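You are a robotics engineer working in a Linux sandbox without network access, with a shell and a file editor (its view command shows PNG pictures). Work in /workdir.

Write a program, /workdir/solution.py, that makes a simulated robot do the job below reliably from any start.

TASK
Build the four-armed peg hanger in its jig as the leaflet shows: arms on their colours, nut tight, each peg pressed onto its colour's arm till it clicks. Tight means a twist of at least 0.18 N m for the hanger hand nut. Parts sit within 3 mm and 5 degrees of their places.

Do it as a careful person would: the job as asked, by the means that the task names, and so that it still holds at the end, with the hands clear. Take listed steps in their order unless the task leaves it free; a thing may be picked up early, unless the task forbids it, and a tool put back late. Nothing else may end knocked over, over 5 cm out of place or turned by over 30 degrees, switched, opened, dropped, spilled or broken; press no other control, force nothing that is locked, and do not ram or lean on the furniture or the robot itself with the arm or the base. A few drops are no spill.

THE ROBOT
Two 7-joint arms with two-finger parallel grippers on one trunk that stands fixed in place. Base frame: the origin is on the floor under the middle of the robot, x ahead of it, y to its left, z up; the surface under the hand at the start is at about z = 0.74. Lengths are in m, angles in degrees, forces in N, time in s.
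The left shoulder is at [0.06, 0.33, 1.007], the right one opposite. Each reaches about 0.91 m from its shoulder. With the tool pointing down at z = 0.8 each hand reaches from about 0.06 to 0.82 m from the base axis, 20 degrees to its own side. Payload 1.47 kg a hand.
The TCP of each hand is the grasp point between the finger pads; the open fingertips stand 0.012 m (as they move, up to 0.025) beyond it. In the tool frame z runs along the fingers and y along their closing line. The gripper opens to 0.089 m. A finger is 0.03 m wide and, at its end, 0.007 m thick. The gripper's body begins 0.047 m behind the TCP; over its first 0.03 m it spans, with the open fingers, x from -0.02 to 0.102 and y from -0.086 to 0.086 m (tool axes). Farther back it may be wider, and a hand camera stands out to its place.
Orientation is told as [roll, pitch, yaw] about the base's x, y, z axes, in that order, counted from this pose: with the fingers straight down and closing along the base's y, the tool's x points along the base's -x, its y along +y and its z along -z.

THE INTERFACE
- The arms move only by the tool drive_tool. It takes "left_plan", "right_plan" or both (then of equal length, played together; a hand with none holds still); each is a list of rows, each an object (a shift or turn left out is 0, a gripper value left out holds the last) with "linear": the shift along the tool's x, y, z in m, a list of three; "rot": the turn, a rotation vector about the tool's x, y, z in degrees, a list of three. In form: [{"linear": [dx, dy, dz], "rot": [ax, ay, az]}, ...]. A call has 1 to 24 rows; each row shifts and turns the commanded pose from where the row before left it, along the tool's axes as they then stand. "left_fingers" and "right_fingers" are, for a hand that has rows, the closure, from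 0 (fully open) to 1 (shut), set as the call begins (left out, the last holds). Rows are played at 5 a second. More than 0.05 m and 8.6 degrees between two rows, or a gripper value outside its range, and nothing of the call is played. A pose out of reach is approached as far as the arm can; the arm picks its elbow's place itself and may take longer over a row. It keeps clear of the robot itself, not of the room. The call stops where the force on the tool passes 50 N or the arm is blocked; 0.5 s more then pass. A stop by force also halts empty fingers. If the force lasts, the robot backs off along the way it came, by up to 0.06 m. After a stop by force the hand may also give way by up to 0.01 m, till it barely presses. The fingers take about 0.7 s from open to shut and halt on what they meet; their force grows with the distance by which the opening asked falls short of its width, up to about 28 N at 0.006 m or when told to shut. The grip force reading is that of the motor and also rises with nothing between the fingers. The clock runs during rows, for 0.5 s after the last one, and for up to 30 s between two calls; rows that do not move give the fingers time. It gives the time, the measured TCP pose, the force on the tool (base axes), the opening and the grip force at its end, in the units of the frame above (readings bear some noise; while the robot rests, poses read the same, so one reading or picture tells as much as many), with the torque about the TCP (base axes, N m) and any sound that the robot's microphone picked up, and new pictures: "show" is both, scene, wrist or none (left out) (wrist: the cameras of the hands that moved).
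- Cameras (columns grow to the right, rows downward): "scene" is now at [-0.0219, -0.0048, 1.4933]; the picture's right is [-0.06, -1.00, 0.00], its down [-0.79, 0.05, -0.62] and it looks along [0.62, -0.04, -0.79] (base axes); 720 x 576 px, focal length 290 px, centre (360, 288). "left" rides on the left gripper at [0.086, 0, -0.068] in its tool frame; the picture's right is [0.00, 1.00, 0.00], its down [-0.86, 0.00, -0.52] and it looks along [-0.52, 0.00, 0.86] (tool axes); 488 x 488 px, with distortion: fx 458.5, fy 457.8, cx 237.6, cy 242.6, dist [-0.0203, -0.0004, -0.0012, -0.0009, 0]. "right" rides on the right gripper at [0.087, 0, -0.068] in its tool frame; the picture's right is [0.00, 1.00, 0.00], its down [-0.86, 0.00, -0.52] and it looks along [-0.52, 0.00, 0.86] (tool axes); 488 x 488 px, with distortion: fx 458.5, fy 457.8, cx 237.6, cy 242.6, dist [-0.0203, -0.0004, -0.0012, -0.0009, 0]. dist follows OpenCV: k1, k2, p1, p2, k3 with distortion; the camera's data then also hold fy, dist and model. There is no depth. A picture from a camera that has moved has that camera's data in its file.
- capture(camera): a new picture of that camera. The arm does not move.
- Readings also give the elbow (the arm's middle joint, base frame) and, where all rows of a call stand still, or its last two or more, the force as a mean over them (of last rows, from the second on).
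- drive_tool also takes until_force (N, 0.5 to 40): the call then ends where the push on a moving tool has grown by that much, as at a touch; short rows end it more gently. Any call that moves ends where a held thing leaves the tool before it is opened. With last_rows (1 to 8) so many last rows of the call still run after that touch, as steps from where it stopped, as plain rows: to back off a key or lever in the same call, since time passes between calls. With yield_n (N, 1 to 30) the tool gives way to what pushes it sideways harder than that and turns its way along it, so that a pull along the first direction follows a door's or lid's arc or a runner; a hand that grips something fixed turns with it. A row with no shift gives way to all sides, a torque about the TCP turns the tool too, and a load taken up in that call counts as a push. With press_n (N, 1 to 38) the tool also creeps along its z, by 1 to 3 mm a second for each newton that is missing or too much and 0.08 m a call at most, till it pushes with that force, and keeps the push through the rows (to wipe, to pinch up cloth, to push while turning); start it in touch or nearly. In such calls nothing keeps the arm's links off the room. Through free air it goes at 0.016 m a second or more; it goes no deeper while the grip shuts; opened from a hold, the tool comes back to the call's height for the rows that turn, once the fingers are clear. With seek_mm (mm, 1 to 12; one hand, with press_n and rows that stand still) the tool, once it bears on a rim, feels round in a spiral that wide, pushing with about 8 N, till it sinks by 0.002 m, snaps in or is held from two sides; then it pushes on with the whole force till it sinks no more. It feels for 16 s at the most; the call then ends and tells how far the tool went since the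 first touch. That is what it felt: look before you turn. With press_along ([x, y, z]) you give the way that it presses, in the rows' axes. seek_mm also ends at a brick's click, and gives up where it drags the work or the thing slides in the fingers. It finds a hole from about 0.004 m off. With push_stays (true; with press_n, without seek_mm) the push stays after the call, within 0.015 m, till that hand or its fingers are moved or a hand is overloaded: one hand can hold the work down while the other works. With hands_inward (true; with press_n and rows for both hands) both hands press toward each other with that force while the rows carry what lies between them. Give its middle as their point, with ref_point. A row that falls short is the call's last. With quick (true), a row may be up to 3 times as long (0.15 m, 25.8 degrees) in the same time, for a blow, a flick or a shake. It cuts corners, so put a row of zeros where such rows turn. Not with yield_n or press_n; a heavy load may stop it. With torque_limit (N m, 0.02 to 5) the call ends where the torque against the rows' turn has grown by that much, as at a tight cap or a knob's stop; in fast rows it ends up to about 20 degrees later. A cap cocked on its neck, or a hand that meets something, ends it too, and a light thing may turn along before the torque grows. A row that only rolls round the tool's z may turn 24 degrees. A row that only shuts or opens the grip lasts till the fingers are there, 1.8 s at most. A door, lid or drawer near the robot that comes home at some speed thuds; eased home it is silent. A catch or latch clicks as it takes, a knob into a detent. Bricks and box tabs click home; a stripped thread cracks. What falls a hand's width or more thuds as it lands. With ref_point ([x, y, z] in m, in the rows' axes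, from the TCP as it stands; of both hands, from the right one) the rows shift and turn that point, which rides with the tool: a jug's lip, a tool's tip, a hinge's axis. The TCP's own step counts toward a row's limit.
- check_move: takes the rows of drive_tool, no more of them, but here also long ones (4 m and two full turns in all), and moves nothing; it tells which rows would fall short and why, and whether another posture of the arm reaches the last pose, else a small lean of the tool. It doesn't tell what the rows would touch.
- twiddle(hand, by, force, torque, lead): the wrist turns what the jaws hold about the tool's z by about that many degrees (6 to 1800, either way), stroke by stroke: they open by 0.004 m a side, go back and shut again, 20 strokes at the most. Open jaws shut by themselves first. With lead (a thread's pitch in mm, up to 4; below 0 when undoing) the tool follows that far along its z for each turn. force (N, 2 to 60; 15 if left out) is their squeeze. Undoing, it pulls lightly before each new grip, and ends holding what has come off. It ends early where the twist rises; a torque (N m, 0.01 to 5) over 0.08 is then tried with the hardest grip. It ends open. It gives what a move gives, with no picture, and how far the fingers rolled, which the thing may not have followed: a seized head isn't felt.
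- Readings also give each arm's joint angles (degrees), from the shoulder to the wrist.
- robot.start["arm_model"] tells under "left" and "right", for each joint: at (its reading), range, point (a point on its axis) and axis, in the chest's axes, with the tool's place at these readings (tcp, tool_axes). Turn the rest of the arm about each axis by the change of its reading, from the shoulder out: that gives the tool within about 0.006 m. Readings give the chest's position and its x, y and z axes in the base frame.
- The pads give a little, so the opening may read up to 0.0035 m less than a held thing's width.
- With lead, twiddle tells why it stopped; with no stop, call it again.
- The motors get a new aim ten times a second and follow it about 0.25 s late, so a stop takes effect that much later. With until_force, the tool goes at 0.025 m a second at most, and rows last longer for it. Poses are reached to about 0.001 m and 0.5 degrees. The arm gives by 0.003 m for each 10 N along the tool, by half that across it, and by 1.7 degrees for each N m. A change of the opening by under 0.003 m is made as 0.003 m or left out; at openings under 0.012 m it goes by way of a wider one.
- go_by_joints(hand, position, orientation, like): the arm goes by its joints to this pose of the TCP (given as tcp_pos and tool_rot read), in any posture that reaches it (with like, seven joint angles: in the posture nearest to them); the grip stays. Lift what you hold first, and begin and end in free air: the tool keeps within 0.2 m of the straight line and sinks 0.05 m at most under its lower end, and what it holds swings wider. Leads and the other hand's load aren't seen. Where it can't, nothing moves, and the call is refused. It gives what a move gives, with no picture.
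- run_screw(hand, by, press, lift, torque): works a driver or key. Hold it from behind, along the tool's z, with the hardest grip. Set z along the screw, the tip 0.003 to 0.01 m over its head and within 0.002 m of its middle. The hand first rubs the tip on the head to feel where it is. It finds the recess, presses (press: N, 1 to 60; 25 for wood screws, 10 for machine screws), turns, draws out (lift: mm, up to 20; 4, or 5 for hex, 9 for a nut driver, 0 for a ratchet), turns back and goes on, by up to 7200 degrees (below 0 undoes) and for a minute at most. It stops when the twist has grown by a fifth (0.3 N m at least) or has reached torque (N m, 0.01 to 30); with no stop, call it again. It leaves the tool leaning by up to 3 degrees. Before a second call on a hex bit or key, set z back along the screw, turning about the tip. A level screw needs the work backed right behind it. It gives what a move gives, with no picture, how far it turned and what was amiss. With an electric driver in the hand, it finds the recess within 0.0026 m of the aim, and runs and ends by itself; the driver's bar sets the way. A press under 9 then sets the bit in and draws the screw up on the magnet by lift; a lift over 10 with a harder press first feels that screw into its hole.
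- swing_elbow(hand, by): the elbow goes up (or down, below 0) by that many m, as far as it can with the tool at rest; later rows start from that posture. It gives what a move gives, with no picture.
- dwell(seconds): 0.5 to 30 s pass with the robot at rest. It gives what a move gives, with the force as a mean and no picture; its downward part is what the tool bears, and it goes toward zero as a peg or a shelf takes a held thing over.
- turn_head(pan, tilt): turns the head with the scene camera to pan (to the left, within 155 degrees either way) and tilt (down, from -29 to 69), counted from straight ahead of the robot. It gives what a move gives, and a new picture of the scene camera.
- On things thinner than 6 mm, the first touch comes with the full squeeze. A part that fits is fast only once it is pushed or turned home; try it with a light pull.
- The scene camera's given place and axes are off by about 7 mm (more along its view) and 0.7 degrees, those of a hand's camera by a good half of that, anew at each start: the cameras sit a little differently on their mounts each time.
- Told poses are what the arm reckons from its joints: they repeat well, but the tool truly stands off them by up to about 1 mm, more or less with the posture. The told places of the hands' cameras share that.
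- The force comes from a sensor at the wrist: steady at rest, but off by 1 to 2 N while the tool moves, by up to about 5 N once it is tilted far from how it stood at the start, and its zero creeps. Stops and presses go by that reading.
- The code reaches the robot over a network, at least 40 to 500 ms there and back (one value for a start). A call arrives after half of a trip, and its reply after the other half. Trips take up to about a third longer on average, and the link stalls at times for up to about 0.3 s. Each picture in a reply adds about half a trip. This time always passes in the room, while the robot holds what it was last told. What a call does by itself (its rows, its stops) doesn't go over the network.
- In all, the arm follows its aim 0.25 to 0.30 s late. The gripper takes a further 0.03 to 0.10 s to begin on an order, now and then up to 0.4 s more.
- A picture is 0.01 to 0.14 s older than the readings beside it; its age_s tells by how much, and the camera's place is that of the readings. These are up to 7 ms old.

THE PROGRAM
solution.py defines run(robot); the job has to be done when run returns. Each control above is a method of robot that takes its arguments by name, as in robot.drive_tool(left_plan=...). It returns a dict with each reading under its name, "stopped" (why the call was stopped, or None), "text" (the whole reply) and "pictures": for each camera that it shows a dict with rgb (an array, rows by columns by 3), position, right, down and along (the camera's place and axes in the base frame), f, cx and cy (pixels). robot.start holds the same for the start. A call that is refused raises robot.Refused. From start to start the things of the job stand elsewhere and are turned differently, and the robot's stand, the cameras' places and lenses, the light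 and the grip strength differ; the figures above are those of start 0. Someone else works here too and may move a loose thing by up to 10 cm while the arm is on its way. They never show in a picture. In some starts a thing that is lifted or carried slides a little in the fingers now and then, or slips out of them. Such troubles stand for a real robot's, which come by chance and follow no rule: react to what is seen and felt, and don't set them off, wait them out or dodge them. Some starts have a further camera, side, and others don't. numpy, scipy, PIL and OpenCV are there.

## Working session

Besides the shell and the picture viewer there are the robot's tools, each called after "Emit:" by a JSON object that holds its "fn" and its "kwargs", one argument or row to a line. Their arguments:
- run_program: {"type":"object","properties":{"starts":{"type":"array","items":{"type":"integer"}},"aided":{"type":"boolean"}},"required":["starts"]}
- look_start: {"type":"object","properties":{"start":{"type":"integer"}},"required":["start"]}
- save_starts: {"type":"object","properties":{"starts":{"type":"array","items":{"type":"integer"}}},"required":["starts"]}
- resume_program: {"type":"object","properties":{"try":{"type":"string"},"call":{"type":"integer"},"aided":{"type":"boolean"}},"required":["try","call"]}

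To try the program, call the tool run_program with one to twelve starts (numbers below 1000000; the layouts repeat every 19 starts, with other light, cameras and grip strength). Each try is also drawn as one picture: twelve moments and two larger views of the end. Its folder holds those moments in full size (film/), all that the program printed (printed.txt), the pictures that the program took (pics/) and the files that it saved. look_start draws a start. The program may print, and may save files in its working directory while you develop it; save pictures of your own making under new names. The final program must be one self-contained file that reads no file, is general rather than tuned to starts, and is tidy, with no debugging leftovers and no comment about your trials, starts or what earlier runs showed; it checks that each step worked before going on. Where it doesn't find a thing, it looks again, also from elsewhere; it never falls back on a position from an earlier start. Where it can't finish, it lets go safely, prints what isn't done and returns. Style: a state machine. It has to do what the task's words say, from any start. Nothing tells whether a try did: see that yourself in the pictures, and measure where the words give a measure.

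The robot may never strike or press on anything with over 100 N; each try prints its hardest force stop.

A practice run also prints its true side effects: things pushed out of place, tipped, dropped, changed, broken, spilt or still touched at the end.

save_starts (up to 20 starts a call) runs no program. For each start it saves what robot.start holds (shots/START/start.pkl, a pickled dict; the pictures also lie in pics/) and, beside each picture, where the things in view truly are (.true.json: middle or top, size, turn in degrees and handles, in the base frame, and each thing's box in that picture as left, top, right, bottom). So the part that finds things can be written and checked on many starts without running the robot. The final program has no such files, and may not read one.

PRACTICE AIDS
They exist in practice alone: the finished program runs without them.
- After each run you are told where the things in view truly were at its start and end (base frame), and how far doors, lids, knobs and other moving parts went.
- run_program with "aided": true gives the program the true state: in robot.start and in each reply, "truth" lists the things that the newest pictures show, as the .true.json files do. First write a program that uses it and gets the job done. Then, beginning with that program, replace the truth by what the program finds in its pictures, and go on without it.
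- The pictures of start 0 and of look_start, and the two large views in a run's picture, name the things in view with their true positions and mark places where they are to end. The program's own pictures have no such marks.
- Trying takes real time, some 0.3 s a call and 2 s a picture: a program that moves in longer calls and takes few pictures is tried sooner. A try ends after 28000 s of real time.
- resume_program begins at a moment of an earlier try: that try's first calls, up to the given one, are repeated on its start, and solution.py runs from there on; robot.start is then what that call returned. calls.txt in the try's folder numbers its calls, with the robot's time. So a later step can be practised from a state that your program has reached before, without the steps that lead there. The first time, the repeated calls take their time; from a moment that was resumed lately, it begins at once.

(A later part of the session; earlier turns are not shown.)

```bash
cd /workdir && cat src/e_world.py src/f_plan.py
```

```text
# ---------------------------------------------------------------- what lies where

FLAT = spread((3, 3, 0.2), (0.3, 0.3, 10))      # the doubt about a part that stands on a known level


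class Part:
    """A part of the hanger. pose is None while its place is unknown."""

    def __init__(self, shape, colour):
        self.shape, self.colour = shape, colour
        self.pose = None
        self.doubt = None       # standard deviations of the pose
        self.seat = None        # where it sits in the hanger, once it is there
        self.inspected = False  # whether the pose is good enough to plan a grasp
        self.last_seen = np.zeros(3)

    def __str__(self):
        return f'{self.colour} {self.shape.name}'

    def forget(self):
        if self.pose is not None:
            self.last_seen = self.pose[:3, 3]
        self.pose, self.seat, self.inspected = None, None, False

    def blocks(self):
        return [apply(self.pose, block) for block in self.shape.blocks]


def off_line(arm):
    """How far a seated arm's outer stud lies to the side of where it should."""
    return abs((inverse(arm.seat) @ arm.pose @ shift(STUDS[-1] * MM))[1, 3])


class World:
    """The jig, the leaflet and the parts, as far as they have been seen."""

    def __init__(self):
        self.arms = {colour: Part(ARM, colour) for colour in SEATS}
        self.hub, self.posts = Part(HUB, 'white'), Part(POSTS, 'wood')
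        self.hub.pose = self.posts.pose = np.eye(4)
        self.plate, self.nut = Part(PLATE, 'white'), Part(NUT, 'orange')
        self.pegs = [Part(PEG, colour) for colour in PEG_ORDER for _ in STUDS]
        self.parts = [*self.arms.values(), self.plate, self.nut, *self.pegs]
        self.leaflet = leaflet_points(shift(0.16), -0.45, 0.45)     # as near as it may stand, until it is seen

    def landmark(self, part):
        """What a part is put on, or next to."""
        return self.arms[part.colour] if part.shape is PEG else self.plate if part.shape is NUT else self.hub

    def seen(self, but=None):
        return [part for part in (self.hub, self.posts, *self.parts) if part.pose is not None and part is not but]

    def others(self, but=None):
        """Everything that may hide a part, as (colour, piece)."""
        return ([(None, piece) for piece in CENTRE + HUB_PINS]
                + [(colour, apply(turn('z', angle), box((13, 45), (-12, 12), (-6, 0)))) for colour, angle in SEATS.items()]
                + [(part.colour, block) for part in self.seen(but) for block in part.blocks()])

    def relief(self, but=None):
        relief = Relief([BOARD] + CENTRE + HUB_PINS + RACK_PINS)
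        for part in self.seen(but):
            relief.add(apply(part.pose, part.shape.skin))
        relief.add(self.leaflet)
        return relief

    def measure(self, part, guess, doubt, pictures, blinds=(), **options):
        return measure(part.shape, part.colour, guess, doubt, pictures, self.others(part) + list(blinds), **options)

    def pegs_on(self, arm):
        """The pegs that sit on an arm, from the hub outward."""
        pegs = [peg for peg in self.pegs if peg.colour == arm.colour and peg.seat is not None]
        return sorted(pegs, key=lambda peg: np.linalg.norm(peg.pose[:2, 3]))

    def follow(self, arm, pictures, blinds=()):
        """Measure how a seated arm has swung on its pins, taking its pegs along. Tells whether it was seen."""
        guess = arm.seat @ nudge(step_between(arm.seat, arm.pose) * (0.6, 1, 0, 0, 0, 1))
        fit = self.measure(arm, guess, spread((2, 2, 0.1), (0.1, 0.1, 4)), pictures, blinds, reaches=(24, 12, 6, 3, 2),
                           axes=guess @ shift(np.mean(HOLES) * MM))
        if fit.support < 0.5 or fit.count < 25:
            return False
        change = level(fit.pose, 0) @ inverse(arm.pose)
        for part in [arm] + self.pegs_on(arm):
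            part.pose = change @ part.pose
        return True

    def read_rack(self, pictures):
        """Take missing pegs from the rack's pins that are seen to bear one of their colour."""
        head = box((-3, 3), (-4, 0, 4), (20, 30, 40, 46, 52))
        for pose in RACK:
            if any(np.linalg.norm(part.pose[:3, 3] - pose[:3, 3]) < 15 * MM for part in self.seen()):
                continue
            views = [(picture, picture.project(apply(pose, head))) for picture in pictures]
            views = [(picture, pixels) for picture, pixels in views if picture.shows(pixels).all()]
            shares = {colour: sorted(picture.at(picture.masks[colour], pixels).mean() for picture, pixels in views)
                      for colour in SEATS}
            colour = max(shares, key=lambda colour: sum(shares[colour]))
            missing = [peg for peg in self.pegs if peg.pose is None and peg.colour == colour]
            if missing and len(views) > 1 and shares[colour][-2] > 0.7:
                missing[0].pose, missing[0].doubt, missing[0].inspected = pose, FLAT, True

    def take_stock(self, pictures):
        """Find the loose parts anew in pictures of the whole table."""
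        loose = [part for part in self.parts if part.seat is None]
        for part in loose:
            part.forget()
        self.read_rack(pictures)
        for part in loose:
            for clump in self.traces(part, pictures)[:4] if part.pose is None else ():
                middle = clump.mean(0)
                showing = [picture for picture in pictures if picture.shows(picture.project(middle[None]), 30).all()]
                showing.sort(key=lambda picture: np.linalg.norm(picture.camera[:3, 3] - middle))
                if showing and self.identify(part, clump, showing[:4]):
                    break

    def traces(self, part, pictures, around=None):
        """Clumps of a part's colour that no known thing explains, anywhere on the table or around a point."""
        if around is None:
            spacing, low, high = 4 * MM, SEARCH_FROM, SEARCH_TO
        else:
            spacing, low, high = 2.5 * MM, around[:2] - part.shape.size - 40 * MM, around[:2] + part.shape.size + 40 * MM
        spots = np.stack(np.meshgrid(*map(np.arange, low, high, (spacing, spacing)), [0.0]), -1).reshape(-1, 3)
        leaflet = Relief([])
        leaflet.add(self.leaflet)
        spots = spots[leaflet.under(spots, 0) < TABLE_Z + 15 * MM]
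        ground, top = Relief([BOARD]).under(spots, 0), self.relief(part).under(spots, 16 * MM)
        heights = np.arange(spacing / 2, 0.056 if part.shape is PEG else 0.03, spacing)[:, None, None] * (0, 0, 1)
        spots = np.concatenate([spots + ground[:, None] * (0, 0, 1), (spots + top[:, None] * (0, 0, 1))[top > -15 * MM]])
        points = (spots + heights).reshape(-1, 3).astype(np.float32)
        others = self.others(part)
        views = [(picture, *unexplained(picture, part.colour, others)) for picture in pictures]
        votes = carve(points, views)
        found = clumps(points, np.where(votes >= min(2, len(pictures)), votes, 0), spacing)
        return [clump for clump in found if 0.3 < np.ptp(clump, axis=0).max() / (2 * part.shape.size) < 1.7]

    def identify(self, part, clump, pictures):
        """Take a clump for a part if the part's outline fits it."""
        fit = recognise(part.shape, part.colour, clump, pictures, self.others(part))
        if fit.support < 0.6 or fit.count < 40 or apply(fit.pose, part.shape.cloud)[:, 2].min() < TABLE_Z - 6 * MM:
            return False
        if part.shape is NUT and lean(fit.pose) > 90:
            fit = fit._replace(pose=fit.pose @ shift(z=2 * NUT.middle[2]) @ turn('x', 180))
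        part.pose, part.doubt = fit.pose, spread(1, 2)
        ground = BOARD_Z if fit.pose[2, 3] > (BOARD_Z + TABLE_Z) / 2 else TABLE_Z
        if lean(fit.pose) < 7 and abs(fit.pose[2, 3] - ground) < 2.5 * MM:
            flat = self.measure(part, level(fit.pose, ground), FLAT, pictures)
            if flat.support > fit.support - 0.1:
                part.pose, part.doubt = flat.pose, FLAT
        return True


# ---------------------------------------------------------------- choosing grasps

APPROACH = 45 * MM      # the last stretch to a part, along the fingers
SPARE_OPENING, ASKEW_OPENING, RELEASE_OPENING = 14 * MM, 10 * MM, 9 * MM     # more than a part's width

# pose is the tool in the held part's frame; askew tells that the jaws hold it by two edges, not by two faces
Grasp = namedtuple('Grasp', 'pose width cost askew')
Option = namedtuple('Option', 'cost hand grasp')


def grasps_at(axes, centre, depth, width, cost, pitches, askew=False):
    """Grasps from the z side of axes, closing along their y, with the fingertips depth (mm) beyond centre (mm)."""
    found = []
    for flip, pitch in itertools.product((0, 180), pitches):
        tool = turn('y', pitch) @ turn('z', flip) @ DOWN @ shift(z=depth(abs(np.radians(pitch))) * MM - fingertip(width * MM))
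        found.append(Grasp(shift(*np.multiply(centre, MM)) @ axes @ tool, width * MM, cost + (pitch / 35) ** 2, askew))
    return found


def above(height):
    """The depth that keeps the fingertips' corners no more than height (mm) under the centre, whatever the pitch."""
    return lambda pitch: (height - 15 * np.sin(pitch)) / np.cos(pitch)


def arm_grasps():
    """Grasps from all round an arm. Those from its sides keep between the studs."""
    found = []
    for roll in range(-180, 180, 10):
        axes, skew = turn('x', roll), abs((roll + 45) % 90 - 45)
        width, across = np.ptp(BAR @ axes[:3, 1]) / MM, abs(axes[1, 1]) > 0.8
        places = [(x, (x / 35) ** 2) for x in (0, -15, 15, -30, 30, -45, 45, -58, 58)] if across else \
            [(-36, 1), (-50, 2), (5.5, 2), (45.5, 3)]
        depths = [(3.2, 0)] if roll % 180 == 0 else [(5, 0), (1, 1), (-2, 3)] if skew == 0 else [(5, 0), (3, 1), (1.5, 3)]
        for (x, cost), (depth, extra) in itertools.product(places, depths):
            found += grasps_at(axes, (x, 0, 5), above(depth), width, cost + extra + 2 * (skew > 0),
                               (0, 14, -14, 26, -26), skew > 0)
    return found


def round_grasps(centre, depths, width, pitches):
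    return [grasp for yaw in range(0, 180, 15) for depth, cost in depths
            for grasp in grasps_at(turn('z', yaw), centre, depth, width, cost, pitches)]


GRASPS = {
    ARM: arm_grasps(),
    PLATE: round_grasps((0, 0, 9), [(above(3.4), 0)], 28, (0, 12, -12)),
    NUT: round_grasps((0, 0, 8), [(above(5), 0), (above(1), 1)], 31, (0, 15, -15, 30, -30))
    + round_grasps((0, 0, 8), [(lambda pitch: 4, 1), (lambda pitch: 0, 2), (lambda pitch: -2, 4)], 31,
                   (30, -30, 45, -45, 60, -60, 75, -75)),
    PEG: grasps_at(np.eye(4), (0, 0, 42), lambda pitch: 11, 12, 0, (0, 12, -12, 24, -24, 36, -36, 48, -48))
    + grasps_at(turn('z', 90), (0, 0, 42), above(4.5), 14, 4, (42, -42, 54, -54))}

# How a part may be let go on the board: its tilt about x then, the tilt at which it comes to rest, and the cost.
LAYINGS = {
    ARM: [(0, 0, 0)] + [(side * tilt, side * rest, cost) for side in (1, -1) for tilt, rest, cost in (
        (22, 0, 1), (40, 0, 2), (50, 0, 4), (90, 90, 15), (102, 90, 16), (111, 90, 19), (137, 137, 30))],
    PLATE: [(0, 0, 0), (20, 0, 3)],
    NUT: [(0, 0, 0), (20, 0, 3), (40, 0, 5)],
    PEG: [(0, 0, 0), (90, 90, 20), (-90, -90, 20)]}
DROPS = [(2 * MM, 0), (6 * MM, 5), (15 * MM, 40)]       # from how high, where the gripper is in the way, and the cost


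def rolled(grasp, opening):
    """An askew grasp on an arm, after the jaws have rolled the arm as far as their opening shows."""
    for roll in sorted(range(-60, 61), key=abs):
        pose = frame(ARM.middle) @ turn('x', roll) @ frame(-ARM.middle) @ grasp.pose
        if np.ptp(BAR @ pose[:3, 1]) < opening + 0.6 * MM:
            return grasp._replace(pose=pose, width=opening)
    return grasp


def open_width(grasp):
    """The opening with which a part is approached."""
    return grasp.width + (ASKEW_OPENING if grasp.askew else SPARE_OPENING)


def backed(poses, distance=APPROACH):
    return poses @ shift(z=-distance)


def effort(hand, poses):
    """The cost of holding the tool in poses."""
    tilt = 180 - lean(poses)
    return hand.strain(poses) + np.where(tilt < 52, (tilt / 30) ** 2, np.inf)


def access(hand, poses, openings, relief):
    """The cost of working at poses: within reach, and free at both openings and on the way in along the fingers."""
    costs = effort(hand, poses) + hand.strain(backed(poses)) / 4
    for opening, distance in [(openings[0], 0.0)] + [(openings[1], share * APPROACH) for share in (0, 0.3, 1)]:
        left = np.flatnonzero(costs < np.inf)
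        costs[left[Gripper(opening).room(relief, backed(poses[left], distance)) < 0]] = np.inf
    left = np.flatnonzero(costs < np.inf)
    costs[left[Gripper(openings[1]).room(relief, poses[left], 4 * MM) < 0]] += 1.5
    return costs


def pick_options(hands, part, relief):
    """Every grasp with which a hand can take a part where it lies, the cheapest first."""
    options, alike = [], {}
    for grasp in GRASPS[part.shape]:
        alike.setdefault((round(grasp.width, 3), round(open_width(grasp), 3)), []).append(grasp)
    for hand, (openings, grasps) in itertools.product(hands, alike.items()):
        costs = access(hand, part.pose @ np.array([grasp.pose for grasp in grasps]), openings, relief)
        options += [Option(cost + grasp.cost + hand.parked / 2, hand, grasp)
                    for cost, grasp in zip(costs, grasps) if cost < np.inf]
    return sorted(options, key=lambda option: option.cost)


def is_square(grasp):
    """Whether a grasp holds a peg from above by its flat sides."""
    return lean(grasp.pose) > 140 and abs(grasp.pose[1, 1]) > 0.9


def best_seat(hand, part, grasp, seats, relief):
    """The cost and the pose of the best of the seats for a part in a grasp."""
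    if grasp.askew or part.shape is NUT and lean(grasp.pose) < 176 or part.shape is PEG and not is_square(grasp):
        return np.inf, None
    costs = access(hand, seats @ grasp.pose, (grasp.width, grasp.width + RELEASE_OPENING), relief)
    return costs.min(), seats[costs.argmin()]


def direct_option(part, options, seats, relief):
    """The option that takes a part to a seat most easily, with the whole cost; or None."""
    best = None
    for option in options:
        if best and option.cost >= best.cost:
            break
        cost = option.cost + best_seat(option.hand, part, option.grasp, seats, relief)[0]
        if cost < (best.cost if best else np.inf):
            best = option._replace(cost=cost)
    return best


def stopovers(hands, part, seats, relief):
    """Poses in which a part may be let go on a free spot of the board, and the cost of going on from each."""
    shape = part.shape
    onward = [(hand, np.array([grasp.pose for grasp in GRASPS[shape] if grasp.cost < 2
                               and best_seat(hand, part, grasp, seats, relief)[0] < np.inf])) for hand in hands]
    spots = np.array([shift(x, y, BOARD_Z) @ turn('z', yaw) for x in np.arange(-0.12, 0.12, 0.03)
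                      for y in np.arange(-0.33, 0.34, 0.03) for yaw in range(0, 360, 30)])
    poses, costs = [], []
    for tilt, rest, cost in LAYINGS[shape]:
        let_go, rested = (raised(tilted, -apply(tilted, shape.cloud)[:, 2].min())
                          for tilted in (turn('x', angle) @ frame(-shape.middle) for angle in (tilt, rest)))
        placed = apply(spots @ rested, shape.cloud[::4])
        on_board = ((placed[..., :2] > BOARD[0, :2] + 12 * MM) & (placed[..., :2] < BOARD[-1, :2] - 12 * MM)).all((1, 2))
        free = spots[on_board & (relief.under(placed, 26 * MM).max(1) < BOARD_Z + MM)]
        further = np.full(len(free), 12.0)
        for hand, tools in onward if rest == 0 and len(free) else ():
            if len(tools):
                further = np.minimum(further, effort(hand, (free @ rested)[:, None] @ tools).min(1))
        cramped = relief.under(apply(free, shape.middle[None])[:, 0], 76 * MM) > -40 * MM
        poses.append(free @ let_go)
        costs.append(cost + further + 3 * cramped)
    return np.concatenate(poses), np.concatenate(costs)


def best_stopover(hand, grasp, poses, costs, relief):
    """The cost and the pose of the best of the stopovers for a part in a grasp."""
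    ranks = costs + effort(hand, poses @ grasp.pose)
    order = np.argsort(ranks)[:np.isfinite(ranks).sum()]
    order = order[np.unique(np.geomspace(1, len(order), 150).astype(int)) - 1] if len(order) else order
    best = np.inf, None
    for drop, extra in DROPS:
        if len(order) and ranks.min() + extra < best[0]:
            places = raised(poses[order], drop)
            totals = costs[order] + extra + access(hand, places @ grasp.pose, (grasp.width, grasp.width + 4 * MM), relief)
            best = min(best, (totals.min(), places[totals.argmin()]), key=lambda each: each[0])
    return best
```

```bash
cd /workdir && sed -n 1,290p src/g_job.py
```

```text
# ---------------------------------------------------------------- the job

OVERVIEW = [(0.08, 0.03), (0.08, 0.27), (-0.12, 0.31)]      # spots to look at, on a hand's own side
OUTSKIRTS = [(-0.16, 0.0), (0.22, 0.1), (0.2, 0.42), (-0.05, 0.48)]
NEAR, FAR = 0.19, 0.44      # distances to look from
PROBES = np.array([(0, 0), (0, 0), (1.5, 0), (-1.5, 0), (0, 0), (0, 1.3), (0, -1.3), (2.8, 0), (-2.8, 0)]) * MM    # aims after misses
NUT_TORQUE, NUT_PITCH = 0.27, 1.5
ASIDE = 24 * MM
STRAIGHT = 2 * MM       # how far an arm's outer stud may lie off its line
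EMPTY = 6 * MM      # shut fingers hold nothing under this opening
ATTEMPTS = 10


class Job:
    """The state machine. Each state is a method that returns the next state, or None at the end."""

    def __init__(self, robot):
        self.hands = [Hand(robot, name) for name in ('right', 'left')]
        self.world = World()
        self.calibrated = False
        self.part = None        # the part being worked on
        self.places = None      # the poses in which it may sit, on its landmark
        self.seat = None        # the one chosen
        self.hand = None        # the hand and the grasp for it
        self.grasp = None
        self.holding = False
        self.unloaded = None    # the force reading before the part touched its seat
        self.trouble = None
        self.attempts = Counter()
        self.misses = Counter()

    @property
    def seats(self):
        return self.world.landmark(self.part).pose @ self.places

    @property
    def held(self):
        """The pose of the part in the hand."""
        return self.hand.pose @ inverse(self.grasp.pose)

    def run(self):
        state = self.find_jig
        while state:
            try:
                state = state()
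            except Trouble as trouble:
                print(f'{self.part or "jig"}: {trouble}')
                self.trouble = trouble
                self.attempts[self.part] += 1
                state = self.recover if self.attempts[self.part] < ATTEMPTS else self.give_up

    # ------------------------------------------------------------ moving and looking

    def travel(self, hand, goal, opening=None, relief=None):
        """Take a hand to a pose in free air, with the other one out of the way."""
        for other in self.hands:
            if other is not hand and not other.parked:
                self.park(other, relief=relief)
        self.go(hand, goal, opening, relief)

    def go(self, hand, goal, opening=None, relief=None):
        carrying = self.holding and hand is self.hand
        load = apply(inverse(self.grasp.pose), self.part.shape.cloud) if carrying else None
        narrower = opening is not None and opening < hand.opening
        hand.parked = False
        way = route(hand, goal, opening if narrower else hand.opening, relief or self.world.relief(), load)
        for stretch in np.array_split(way, len(way) // 16 + 1):
            hand.move(stretch, rest=1, opening=opening if narrower else None)
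            hand.lift_elbow()
        if opening is not None and opening > hand.opening + 2 * MM:
            hand.grip(opening)

    def park(self, hand, aside=0.42, relief=None):
        place = shift(0.37 - hand.jig[0, 3], hand.side * aside, 0.24) @ turn('z', 180) @ DOWN
        self.go(hand, place, relief=relief)
        hand.parked = True

    def views(self, hand, points, distance, count):
        """Pictures of points from several sides."""
        pictures = []
        for pose in viewpoints(hand, np.reshape(points, (-1, 3)), distance, count, self.world.relief(self.part)):
            self.travel(hand, pose, None if self.holding else FULL_OPENING)
            pictures.append(hand.look())
        return pictures

    def overview(self, hand):
        return [picture for x, y in OVERVIEW for picture in self.views(hand, (x, hand.side * y, BOARD_Z), FAR, 2)]

    def close_views(self, points, count=3):
        middle = points.mean(0)
        some = points[np.linspace(0, len(points) - 1, 12).astype(int)]
        return self.views(self.nearest_hand(middle), some - some.mean(0) + middle, NEAR, count)

    def nearest_hand(self, point):
        return min(self.hands, key=lambda hand: np.linalg.norm(apply(hand.jig, point[None])[0] - hand.shoulder)
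                   + 0.06 * hand.parked)

    def inspect(self, part, points):
        """Look closely at what seems to be a part. Tells whether it is one; if so, its pose is taken."""
        pictures = self.close_views(points)
        clumps_seen = self.world.traces(part, pictures, points.mean(0)) if pictures else []
        part.inspected = any(self.world.identify(part, clump, pictures) for clump in clumps_seen[:2])
        return part.inspected

    # ------------------------------------------------------------ states: getting to know the place

    def find_jig(self):
        """Find the hub from high up."""
        anything = Relief([box((-400, 600), (-700, 700), (0, 70))])
        hand, other = self.hands
        hand.jig = other.jig = shift(0.55, 0, HUB_ABOVE_FLOOR)
        self.park(other, 0.34, anything)
        for y, x in itertools.product((-0.04, 0.08, -0.2), (-0.14, -0.24, -0.05)):
            self.go(hand, shift(x, y, 0.26) @ DOWN, relief=anything)
            found = find_hub(hand.look(), 0)
            if found:
                hub = hand.jig @ found[1]
                hand.jig = other.jig = shift(*hub[:2, 3], HUB_ABOVE_FLOOR) @ turn('z', heading(hub))
                return self.survey
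        raise Trouble('the hub is not to be seen')

    def survey(self):
        """Calibrate each hand on the jig, and look over the table with it."""
        world, overview = self.world, []
        for hand in self.hands:
            close = self.views(hand, (0, 0, 0), NEAR, 4)
            self.feel_level(hand)
            far = self.overview(hand)
            hand.learn_mount(close + far)
            hand.white_gain = white_gain(close)
            for picture in close + far:
                picture.develop()
            if not calibrate(hand, close + far):
                raise Trouble(f'the {hand.name} camera does not agree with the jig')
            overview += far
        self.calibrated = True
        leaflet = find_leaflet(overview)
        world.leaflet = world.leaflet if leaflet is None else leaflet
        world.take_stock(overview)
        return self.next_step

    def feel_level(self, hand):
        """Touch a post's top with the fingertips, which fixes the jig's height."""
        opening = 6 * MM
        post = turn('z', hand.side * 135) @ shift(0.15, 0, fingertip(opening)) @ DOWN
        self.travel(hand, raised(post, 25 * MM), opening)
        hand.look()
        for depth, back in ((45 * MM, 4 * MM), (33 * MM, 25 * MM)):
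            if not hand.touch(raised(hand.aimed, -depth), 2):
                raise Trouble('the post is not there')
            hand.jig = raised(hand.jig, hand.pose[2, 3] - fingertip(hand.opening))
            hand.move([raised(post, back)])

    def take_stock(self):
        """Look over the whole table again, as things may have been moved."""
        self.world.take_stock([picture for hand in self.hands for picture in self.overview(hand)])
        return self.next_step

    # ------------------------------------------------------------ states: choosing and finding a part

    def next_step(self):
        """Choose the next part and its seats, in the leaflet's order."""
        world = self.world
        loose = [part for part in world.parts if part.seat is None]
        if not loose:
            return self.realign
        first = loose[0]
        alike = [part for part in loose if part.shape is first.shape and (part.shape is ARM or part.colour == first.colour)]
        missing = [part for part in alike if part.pose is None]
        if missing:
            self.part = missing[0]
            return self.search
        if first.shape is ARM:
            self.part = self.choose_arm(alike)
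            seats = arm_seat(self.part.colour)[None]
        elif first.shape is PEG:
            self.part, seats = self.choose_peg(alike)
        else:
            self.part = first
            height = ARM_TOP if first is world.plate else PLATE_TOP
            seats = np.array([shift(z=height) @ turn('z', yaw) for yaw in range(0, 360, 30)])
        self.places = inverse(world.landmark(self.part).pose) @ seats
        return self.plan if self.part.inspected else self.examine

    def choose_arm(self, arms):
        """The arm that lies nearest to the seats of the others, so that none of them comes to lie over it."""
        def clearance(arm):
            lines = [apply(arm_seat(other.colour), ARM.cloud[::9]) for other in arms if other is not arm]
            return min((np.linalg.norm(line[:, :2] - arm.pose[:2, 3], axis=1).min() for line in lines), default=0)
        return min(arms, key=lambda arm: clearance(arm) + (lean(arm.pose) > 60))

    def choose_peg(self, pegs):
        """The peg for the innermost free stud, out of the easiest way to share the studs among the pegs."""
        arm = self.world.arms[pegs[0].colour]
        studs = [arm.pose @ shift(x * MM, 0, ARM_TOP) for x in STUDS]
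        taken = [peg.pose for peg in self.world.pegs_on(arm)]
        seats = [np.array([stud, stud @ turn('z', 180)]) for stud in studs
                 if all(gap(stud, pose)[0] > 15 * MM for pose in taken)]
        costs = []
        for peg in pegs:
            relief = self.world.relief(peg)
            options = pick_options(self.hands, peg, relief)
            costs.append([getattr(direct_option(peg, options, seat, relief), 'cost', 30 if options else 60) for seat in seats])
        order = min(itertools.permutations(range(len(pegs))),
                    key=lambda order: sum(costs[peg][stud] * 0.99 ** stud for stud, peg in enumerate(order)))
        return pegs[order[0]], seats[0]

    def examine(self):
        """Measure the part from close by."""
        part = self.part
        if self.inspect(part, apply(part.pose, part.shape.cloud)):
            return self.plan
        raise Lost('it is not where it was')

    def search(self):
        """Look for a part: around where it was last, then all over the table."""
        part, world, pictures, tried = self.part, self.world, [], []
        spots = [(x, hand.side * y) for spots in (OVERVIEW, OUTSKIRTS) for hand in self.hands for x, y in spots]
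        spots.sort(key=lambda spot: np.linalg.norm(spot - part.last_seen[:2]))
        for spot in [part.last_seen[:2]] + spots:
            target = np.r_[spot, BOARD_Z]
            pictures += self.views(self.nearest_hand(target), target, FAR, 3)
            world.read_rack(pictures)
            if part.pose is not None:
                return self.next_step
            for clump in world.traces(part, pictures)[:3]:
                if all(np.linalg.norm(clump.mean(0) - place) > 20 * MM for place in tried):
                    tried.append(clump.mean(0))
                    if self.inspect(part, clump):
                        return self.next_step
        self.attempts[part] += ATTEMPTS // 2
        raise Trouble('it is not to be found')

    # ------------------------------------------------------------ states: moving a part

    def plan(self):
        """Choose the hand and the grasp: straight to the seat if possible, else by way of the board."""
        part, relief = self.part, self.world.relief(self.part)
        options = pick_options(self.hands, part, relief)
        best = direct_option(part, options, self.seats, relief)
        if options and (best is None or best.cost > options[0].cost + 12):
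            stops = stopovers(self.hands, part, self.seats, relief)
            ways = [option._replace(cost=option.cost + 6 + best_stopover(option.hand, option.grasp, *stops, relief)[0])
                    for option in options[:60]]
            best = min(ways + [best] * bool(best), key=lambda option: option.cost)
        if best is None or best.cost == np.inf:
            raise Lost('no grasp reaches it')
        _, self.hand, self.grasp = best
        return self.pick

    def pick(self):
        """Check the part's place from just above it, grip it and lift it."""
        part, hand, grasp = self.part, self.hand, self.grasp
        self.travel(hand, backed(part.pose @ grasp.pose), open_width(grasp))
        fit = self.world.measure(part, part.pose, part.doubt, [hand.look()])
        if fit.support < 0.5 or fit.count < 20 or gap(fit.pose, part.pose)[0] > 5 * MM:
            raise Lost('it is not where it was')
        part.pose = fit.pose
        goal = part.pose @ grasp.pose
        self.close_on(goal)
        error = step_between(goal, hand.pose) * (1, 0, 1, 0, 1, 0)
        grasp = grasp._replace(pose=grasp.pose @ nudge(error))
        self.grasp = rolled(grasp, hand.opening) if grasp.askew else grasp
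        self.holding = True
        part.forget()
        if hand.touch(raised(hand.aimed, 14 * MM), 12, 5 * MM):
            self.let_go()
            raise Lost('it is caught')
        hand.move([raised(hand.aimed, 20 * MM)], rest=1)
        self.check_hold(hand.look())
        return self.deliver

    def close_on(self, goal):
        """Go the last stretch to a part and grip it."""
        hand, grasp = self.hand, self.grasp
        hand.move([backed(goal, 22 * MM)], rest=1)
        hand.settle(backed(goal, 22 * MM), 0.6 * MM)
        if not hand.touch(goal, 5):
            hand.settle(goal, 0.5 * MM)
        elif gap(hand.pose, goal)[0] > 2.5 * MM:
            raise Lost('the fingers met something on the way to it')
        hand.grip(0)
        if not (8 * MM if grasp.askew else grasp.width - 3.5 * MM) < hand.opening < grasp.width + 2.5 * MM:
            hand.grip(open_width(grasp))
            raise Lost('the fingers did not close on it')

    def check_hold(self, picture):
        """See how the part sits between the fingers. Tells how far it has moved there."""
```

```bash
cd /workdir && sed -n 290,540p src/g_job.py
```

```text
        """See how the part sits between the fingers. Tells how far it has moved there."""
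        part, hand = self.part, self.hand
        if hand.opening < EMPTY:
            raise Dropped('the fingers are empty')
        guess, roll = picture.tool @ inverse(self.grasp.pose), 10 if self.grasp.askew else 0.4
        pads = picture.tool @ shift(z=fingertip(hand.opening) - 8 * MM)
        sideways = 1.5 + 4 * abs(picture.tool[2, 0]) if part.shape is PEG else 4
        steady = self.world.measure(part, guess, spread((0.3, 1, 0.3), (roll, 0.4, 0.5)), [picture], axes=pads)
        slid = self.world.measure(part, guess, spread((sideways, 1, 5), (roll, 8, 0.5)), [picture], axes=pads,
                                  reaches=(24, 14, 8, 4, 2))
        unsure = part.shape is PEG and gap(guess, slid.pose)[0] < 2.2 * MM
        fit = slid if slid.support > steady.support + 0.12 and not unsure else steady
        if fit.support < 0.45:
            return 0.0
        self.grasp = self.grasp._replace(pose=inverse(fit.pose) @ picture.tool)
        return gap(guess, fit.pose)[0]

    def deliver(self):
        """Carry the part to just over its seat, if the grasp allows, and see part and seat in one picture.

        A peg is held a little aside for that, as it does not stand out against its arm.
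        """
        part, hand, world = self.part, self.hand, self.world
        for _ in range(4):
            cost, seat = best_seat(hand, part, self.grasp, self.seats, world.relief())
            if cost == np.inf:
                break
            overs = [seat @ shift(0, side * ASIDE * (part.shape is PEG), part.shape.entry + 8 * MM) @ self.grasp.pose
                     for side in (1, -1)]
            self.travel(hand, max(overs, key=lambda pose: hand.posture(pose).spare))
            picture = hand.look()
            if self.check_hold(picture) < 1.5 * MM:
                self.seat = self.sight_seat(seat, picture)
                return self.insert
        return self.set_down

    def sight_seat(self, seat, picture):
        """A seat where a picture shows it, going by the thing that the held part is to be put on."""
        part, world = self.part, self.world
        mark, held = world.landmark(part), picture.tool @ inverse(self.grasp.pose)
        place, blinds = inverse(mark.pose) @ seat, [(part.colour, apply(held, block)) for block in part.shape.blocks]
        if part.shape is PEG:
            if not world.follow(mark, [picture], blinds) and not self.misses[part]:
                raise self.miss('its arm is not where it was')
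            return mark.pose @ place
        fit = world.measure(mark, mark.pose, spread((2, 2, 0.1), (0.1, 0.1, 2)), [picture], blinds, reaches=(10, 5, 2))
        return fit.pose @ place if fit.support > 0.7 and fit.count > 25 else seat

    def set_down(self):
        """Lay the part on a free spot of the board, to take it anew."""
        self.attempts[self.part] += 1
        self.lay_aside()
        return self.examine if self.attempts[self.part] < ATTEMPTS else self.give_up

    def lay_aside(self):
        part, hand, relief = self.part, self.hand, self.world.relief()
        cost, pose = best_stopover(hand, self.grasp, *stopovers(self.hands, part, self.seats, relief), relief)
        if cost == np.inf:
            raise Trouble('there is no place to lay it down')
        self.travel(hand, raised(pose, 20 * MM) @ self.grasp.pose)
        self.check_hold(hand.look())
        hand.move([raised(pose, 8 * MM) @ self.grasp.pose])
        if hand.touch(raised(hand.aimed, -15 * MM), 2, 2 * MM) and lean(pose) > 10:
            hand.move([raised(hand.aimed, 2 * MM)])
        self.let_go(6 * MM)

    def let_go(self, extra=RELEASE_OPENING):
        """Leave the held part where it is."""
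        part = self.part
        part.pose, part.doubt, part.inspected = self.held, spread(1.5, 3), False
        self.holding = False
        self.open_up(extra)

    def open_up(self, extra):
        """Open the fingers a little and draw them back."""
        hand = self.hand
        hand.grip(hand.opening + extra)
        hand.move([backed(hand.aimed, 14 * MM)], row_shift=7 * MM)
        hand.move([backed(hand.aimed, APPROACH - 14 * MM)], rest=1)

    # ------------------------------------------------------------ states: fitting a part

    def height(self):
        """How far the held part is over its seat."""
        return self.held[2, 3] - self.seat[2, 3]

    def miss(self, what):
        self.misses[self.part] += 1
        return Trouble(what)

    def insert(self):
        """Lower the part onto its pins, bolt or stud."""
        part, hand = self.part, self.hand
        probe = shift(*PROBES[self.misses[part] % len(PROBES)], part.shape.entry + 2 * MM)
        over = self.seat @ probe @ self.grasp.pose
        hand.move([over], rest=1)
        hand.settle(over, 0.3 * MM)
        hand.clicked, self.unloaded = False, hand.force
        hand.touch(raised(hand.aimed, -part.shape.entry - 8 * MM), 4, 2.5 * MM)
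        if part.shape is PEG:
            return self.press_home
        if part.shape is NUT:
            return self.tighten
        if self.height() > 2 * MM:
            raise self.miss('it does not go down')
        self.let_go()
        return self.verify

    def press_home(self):
        """Press the peg until it clicks. One that does not click but holds against a light pull is looked at."""
        part, hand = self.part, self.hand
        if self.height() > 1.5 * MM:
            hand.press(self.held, self.height() + 3 * MM, 18 if self.misses[part] < 4 else 30, self.unloaded)
        if hand.clicked:
            self.holding, part.pose, part.seat = False, self.seat, self.seat
            if len(self.world.pegs_on(self.world.landmark(part))) == len(STUDS):
                return self.straighten
            self.open_up(RELEASE_OPENING)
            return self.next_step
        if hand.touch(raised(hand.aimed, 12 * MM), 8):
            self.let_go()
            return self.verify
        raise self.miss('it does not click')

    def straighten(self):
        """Lead an arm by its outer peg to both ends of the play that the hub has in the jig, and back to the middle.

        An arm that is askew on the hub slips into line at one of the ends.
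        """
        hand, start = self.hand, self.hand.pose
        x, y = (turn('z', -SEATS[self.part.colour]) @ self.held)[:2, 3]
        for angle in (HUB_PLAY, -HUB_PLAY, 0):
            goal = turn('z', angle - np.degrees(np.arctan2(y, x))) @ start
            if not hand.touch(goal, 5, 1.5 * MM):
                hand.settle(goal)
        self.open_up(SPARE_OPENING)
        return self.next_step

    def tighten(self):
        """Run the nut down until it takes the torque."""
        part, hand = self.part, self.hand
        hand.drive([raised(hand.aimed, -2.5 * MM)])
        self.holding, part.pose, part.doubt = False, self.seat, spread(1.5, 3)
        for _ in range(4):
            hand.call('twiddle', hand=hand.name, by=1800, force=15, torque=NUT_TORQUE, lead=NUT_PITCH)
            tight = 'rose to the torque' in hand.reply['text']
            if tight:
                break
        hand.move([backed(hand.aimed)], rest=1)
        if not tight:
            raise Lost('it does not get tight')
        return self.verify

    def verify(self):
        """See that the part sits as it should."""
        part = self.part
        pictures = [self.hand.look()]
        for _ in range(2):
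            fit = self.world.measure(part, self.seat, spread((2, 2, 0.5), (0.3, 0.3, 3)), pictures)
            distance, angle = gap(self.seat, fit.pose)
            if fit.support > 0.7 and fit.count > 25 and distance < 2.5 * MM and (angle < 1.5 or part.shape is not ARM):
                part.seat = self.seat
                part.pose = level(fit.pose, self.seat[2, 3])
                return self.next_step
            pictures = self.close_views(apply(self.seat, part.shape.cloud))
        raise Lost('it does not sit right')

    def realign(self):
        """Measure anew where the jig stands and how the arms lie on it, as both give to a push."""
        world = self.world
        pictures = self.views(self.hand, (0, 0, 0), FAR, 3)
        fit = world.measure(world.posts, np.eye(4), spread((8, 8, 0.3), (0.1, 0.1, 2)), pictures, reaches=(14, 8, 4, 2))
        if fit.support > 0.5 and fit.count > 120:
            for hand in self.hands:
                hand.jig = hand.jig @ level(fit.pose, 0)
            for picture in pictures:
                picture.develop()
        for arm in world.arms.values():
            if arm.seat is not None:
                world.follow(arm, pictures)
        return self.deliver if self.holding else self.review

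    def review(self):
        """See that the arms lie on their lines; if they do not, take the worst one by its outer peg."""
        arm = max(self.world.arms.values(), key=off_line)
        if off_line(arm) < STRAIGHT or self.attempts[arm] >= ATTEMPTS:
            return self.withdraw
        self.attempts[arm] += ATTEMPTS // 3
        peg = self.part = self.world.pegs_on(arm)[-1]
        options = [option for option in pick_options(self.hands, peg, self.world.relief(peg)) if is_square(option.grasp)]
        if not options:
            return self.withdraw
        _, self.hand, self.grasp = options[0]
        self.travel(self.hand, backed(peg.pose @ self.grasp.pose), open_width(self.grasp))
        self.close_on(peg.pose @ self.grasp.pose)
        return self.straighten

    # ------------------------------------------------------------ states: trouble, and the end

    def recover(self):
        """Back away, drop what is no longer known, and go on from there."""
        part, trouble, self.trouble = self.part, self.trouble, None
        if self.holding and (isinstance(trouble, Dropped) or self.hand.opening < EMPTY):
            self.holding = False
            part.last_seen = self.held[:3, 3]
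        elif isinstance(trouble, Lost) and part.seat is None:
            if not part.inspected:
                part.forget()
            part.inspected = False
        for hand in self.hands:
            if not self.holding and hand.reading('grip_force') > 10:
                hand.grip(hand.opening + RELEASE_OPENING)
            if hand.pose[2, 3] < 0.12:
                hand.drive([raised(hand.aimed, 25 * MM) if self.holding else backed(hand.aimed, 30 * MM)], row_shift=10 * MM)
        if not self.calibrated:
            return self.find_jig
        if self.holding:
            return {1: self.realign, 4: self.set_down}.get(self.misses[part], self.deliver)
        return self.take_stock if self.attempts[part] % 4 == 0 else self.next_step

    def give_up(self):
        """Put down what is held: on a free spot, or else on whatever is under it."""
        for put_down in (self.lay_aside, self.lower):
            try:
                if self.holding:
                    put_down()
            except Trouble as trouble:
                print(f'{self.part}: {trouble}')
        return self.withdraw

    def lower(self):
        self.hand.touch(raised(self.hand.aimed, TABLE_Z - self.hand.aimed[2, 3]), 3, 10 * MM)
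        self.let_go()

    def withdraw(self):
        """Take the hands clear and tell what is not done."""
        for hand in self.hands:
            try:
                if not hand.parked:
                    self.park(hand)
            except Trouble as trouble:
                print(trouble)
        undone = [str(part) for part in self.world.parts if part.seat is None]
        print('Not fitted: ' + ', '.join(undone) if undone else 'The hanger is built.')
        return None


def run(robot):
    Job(robot).run()
```

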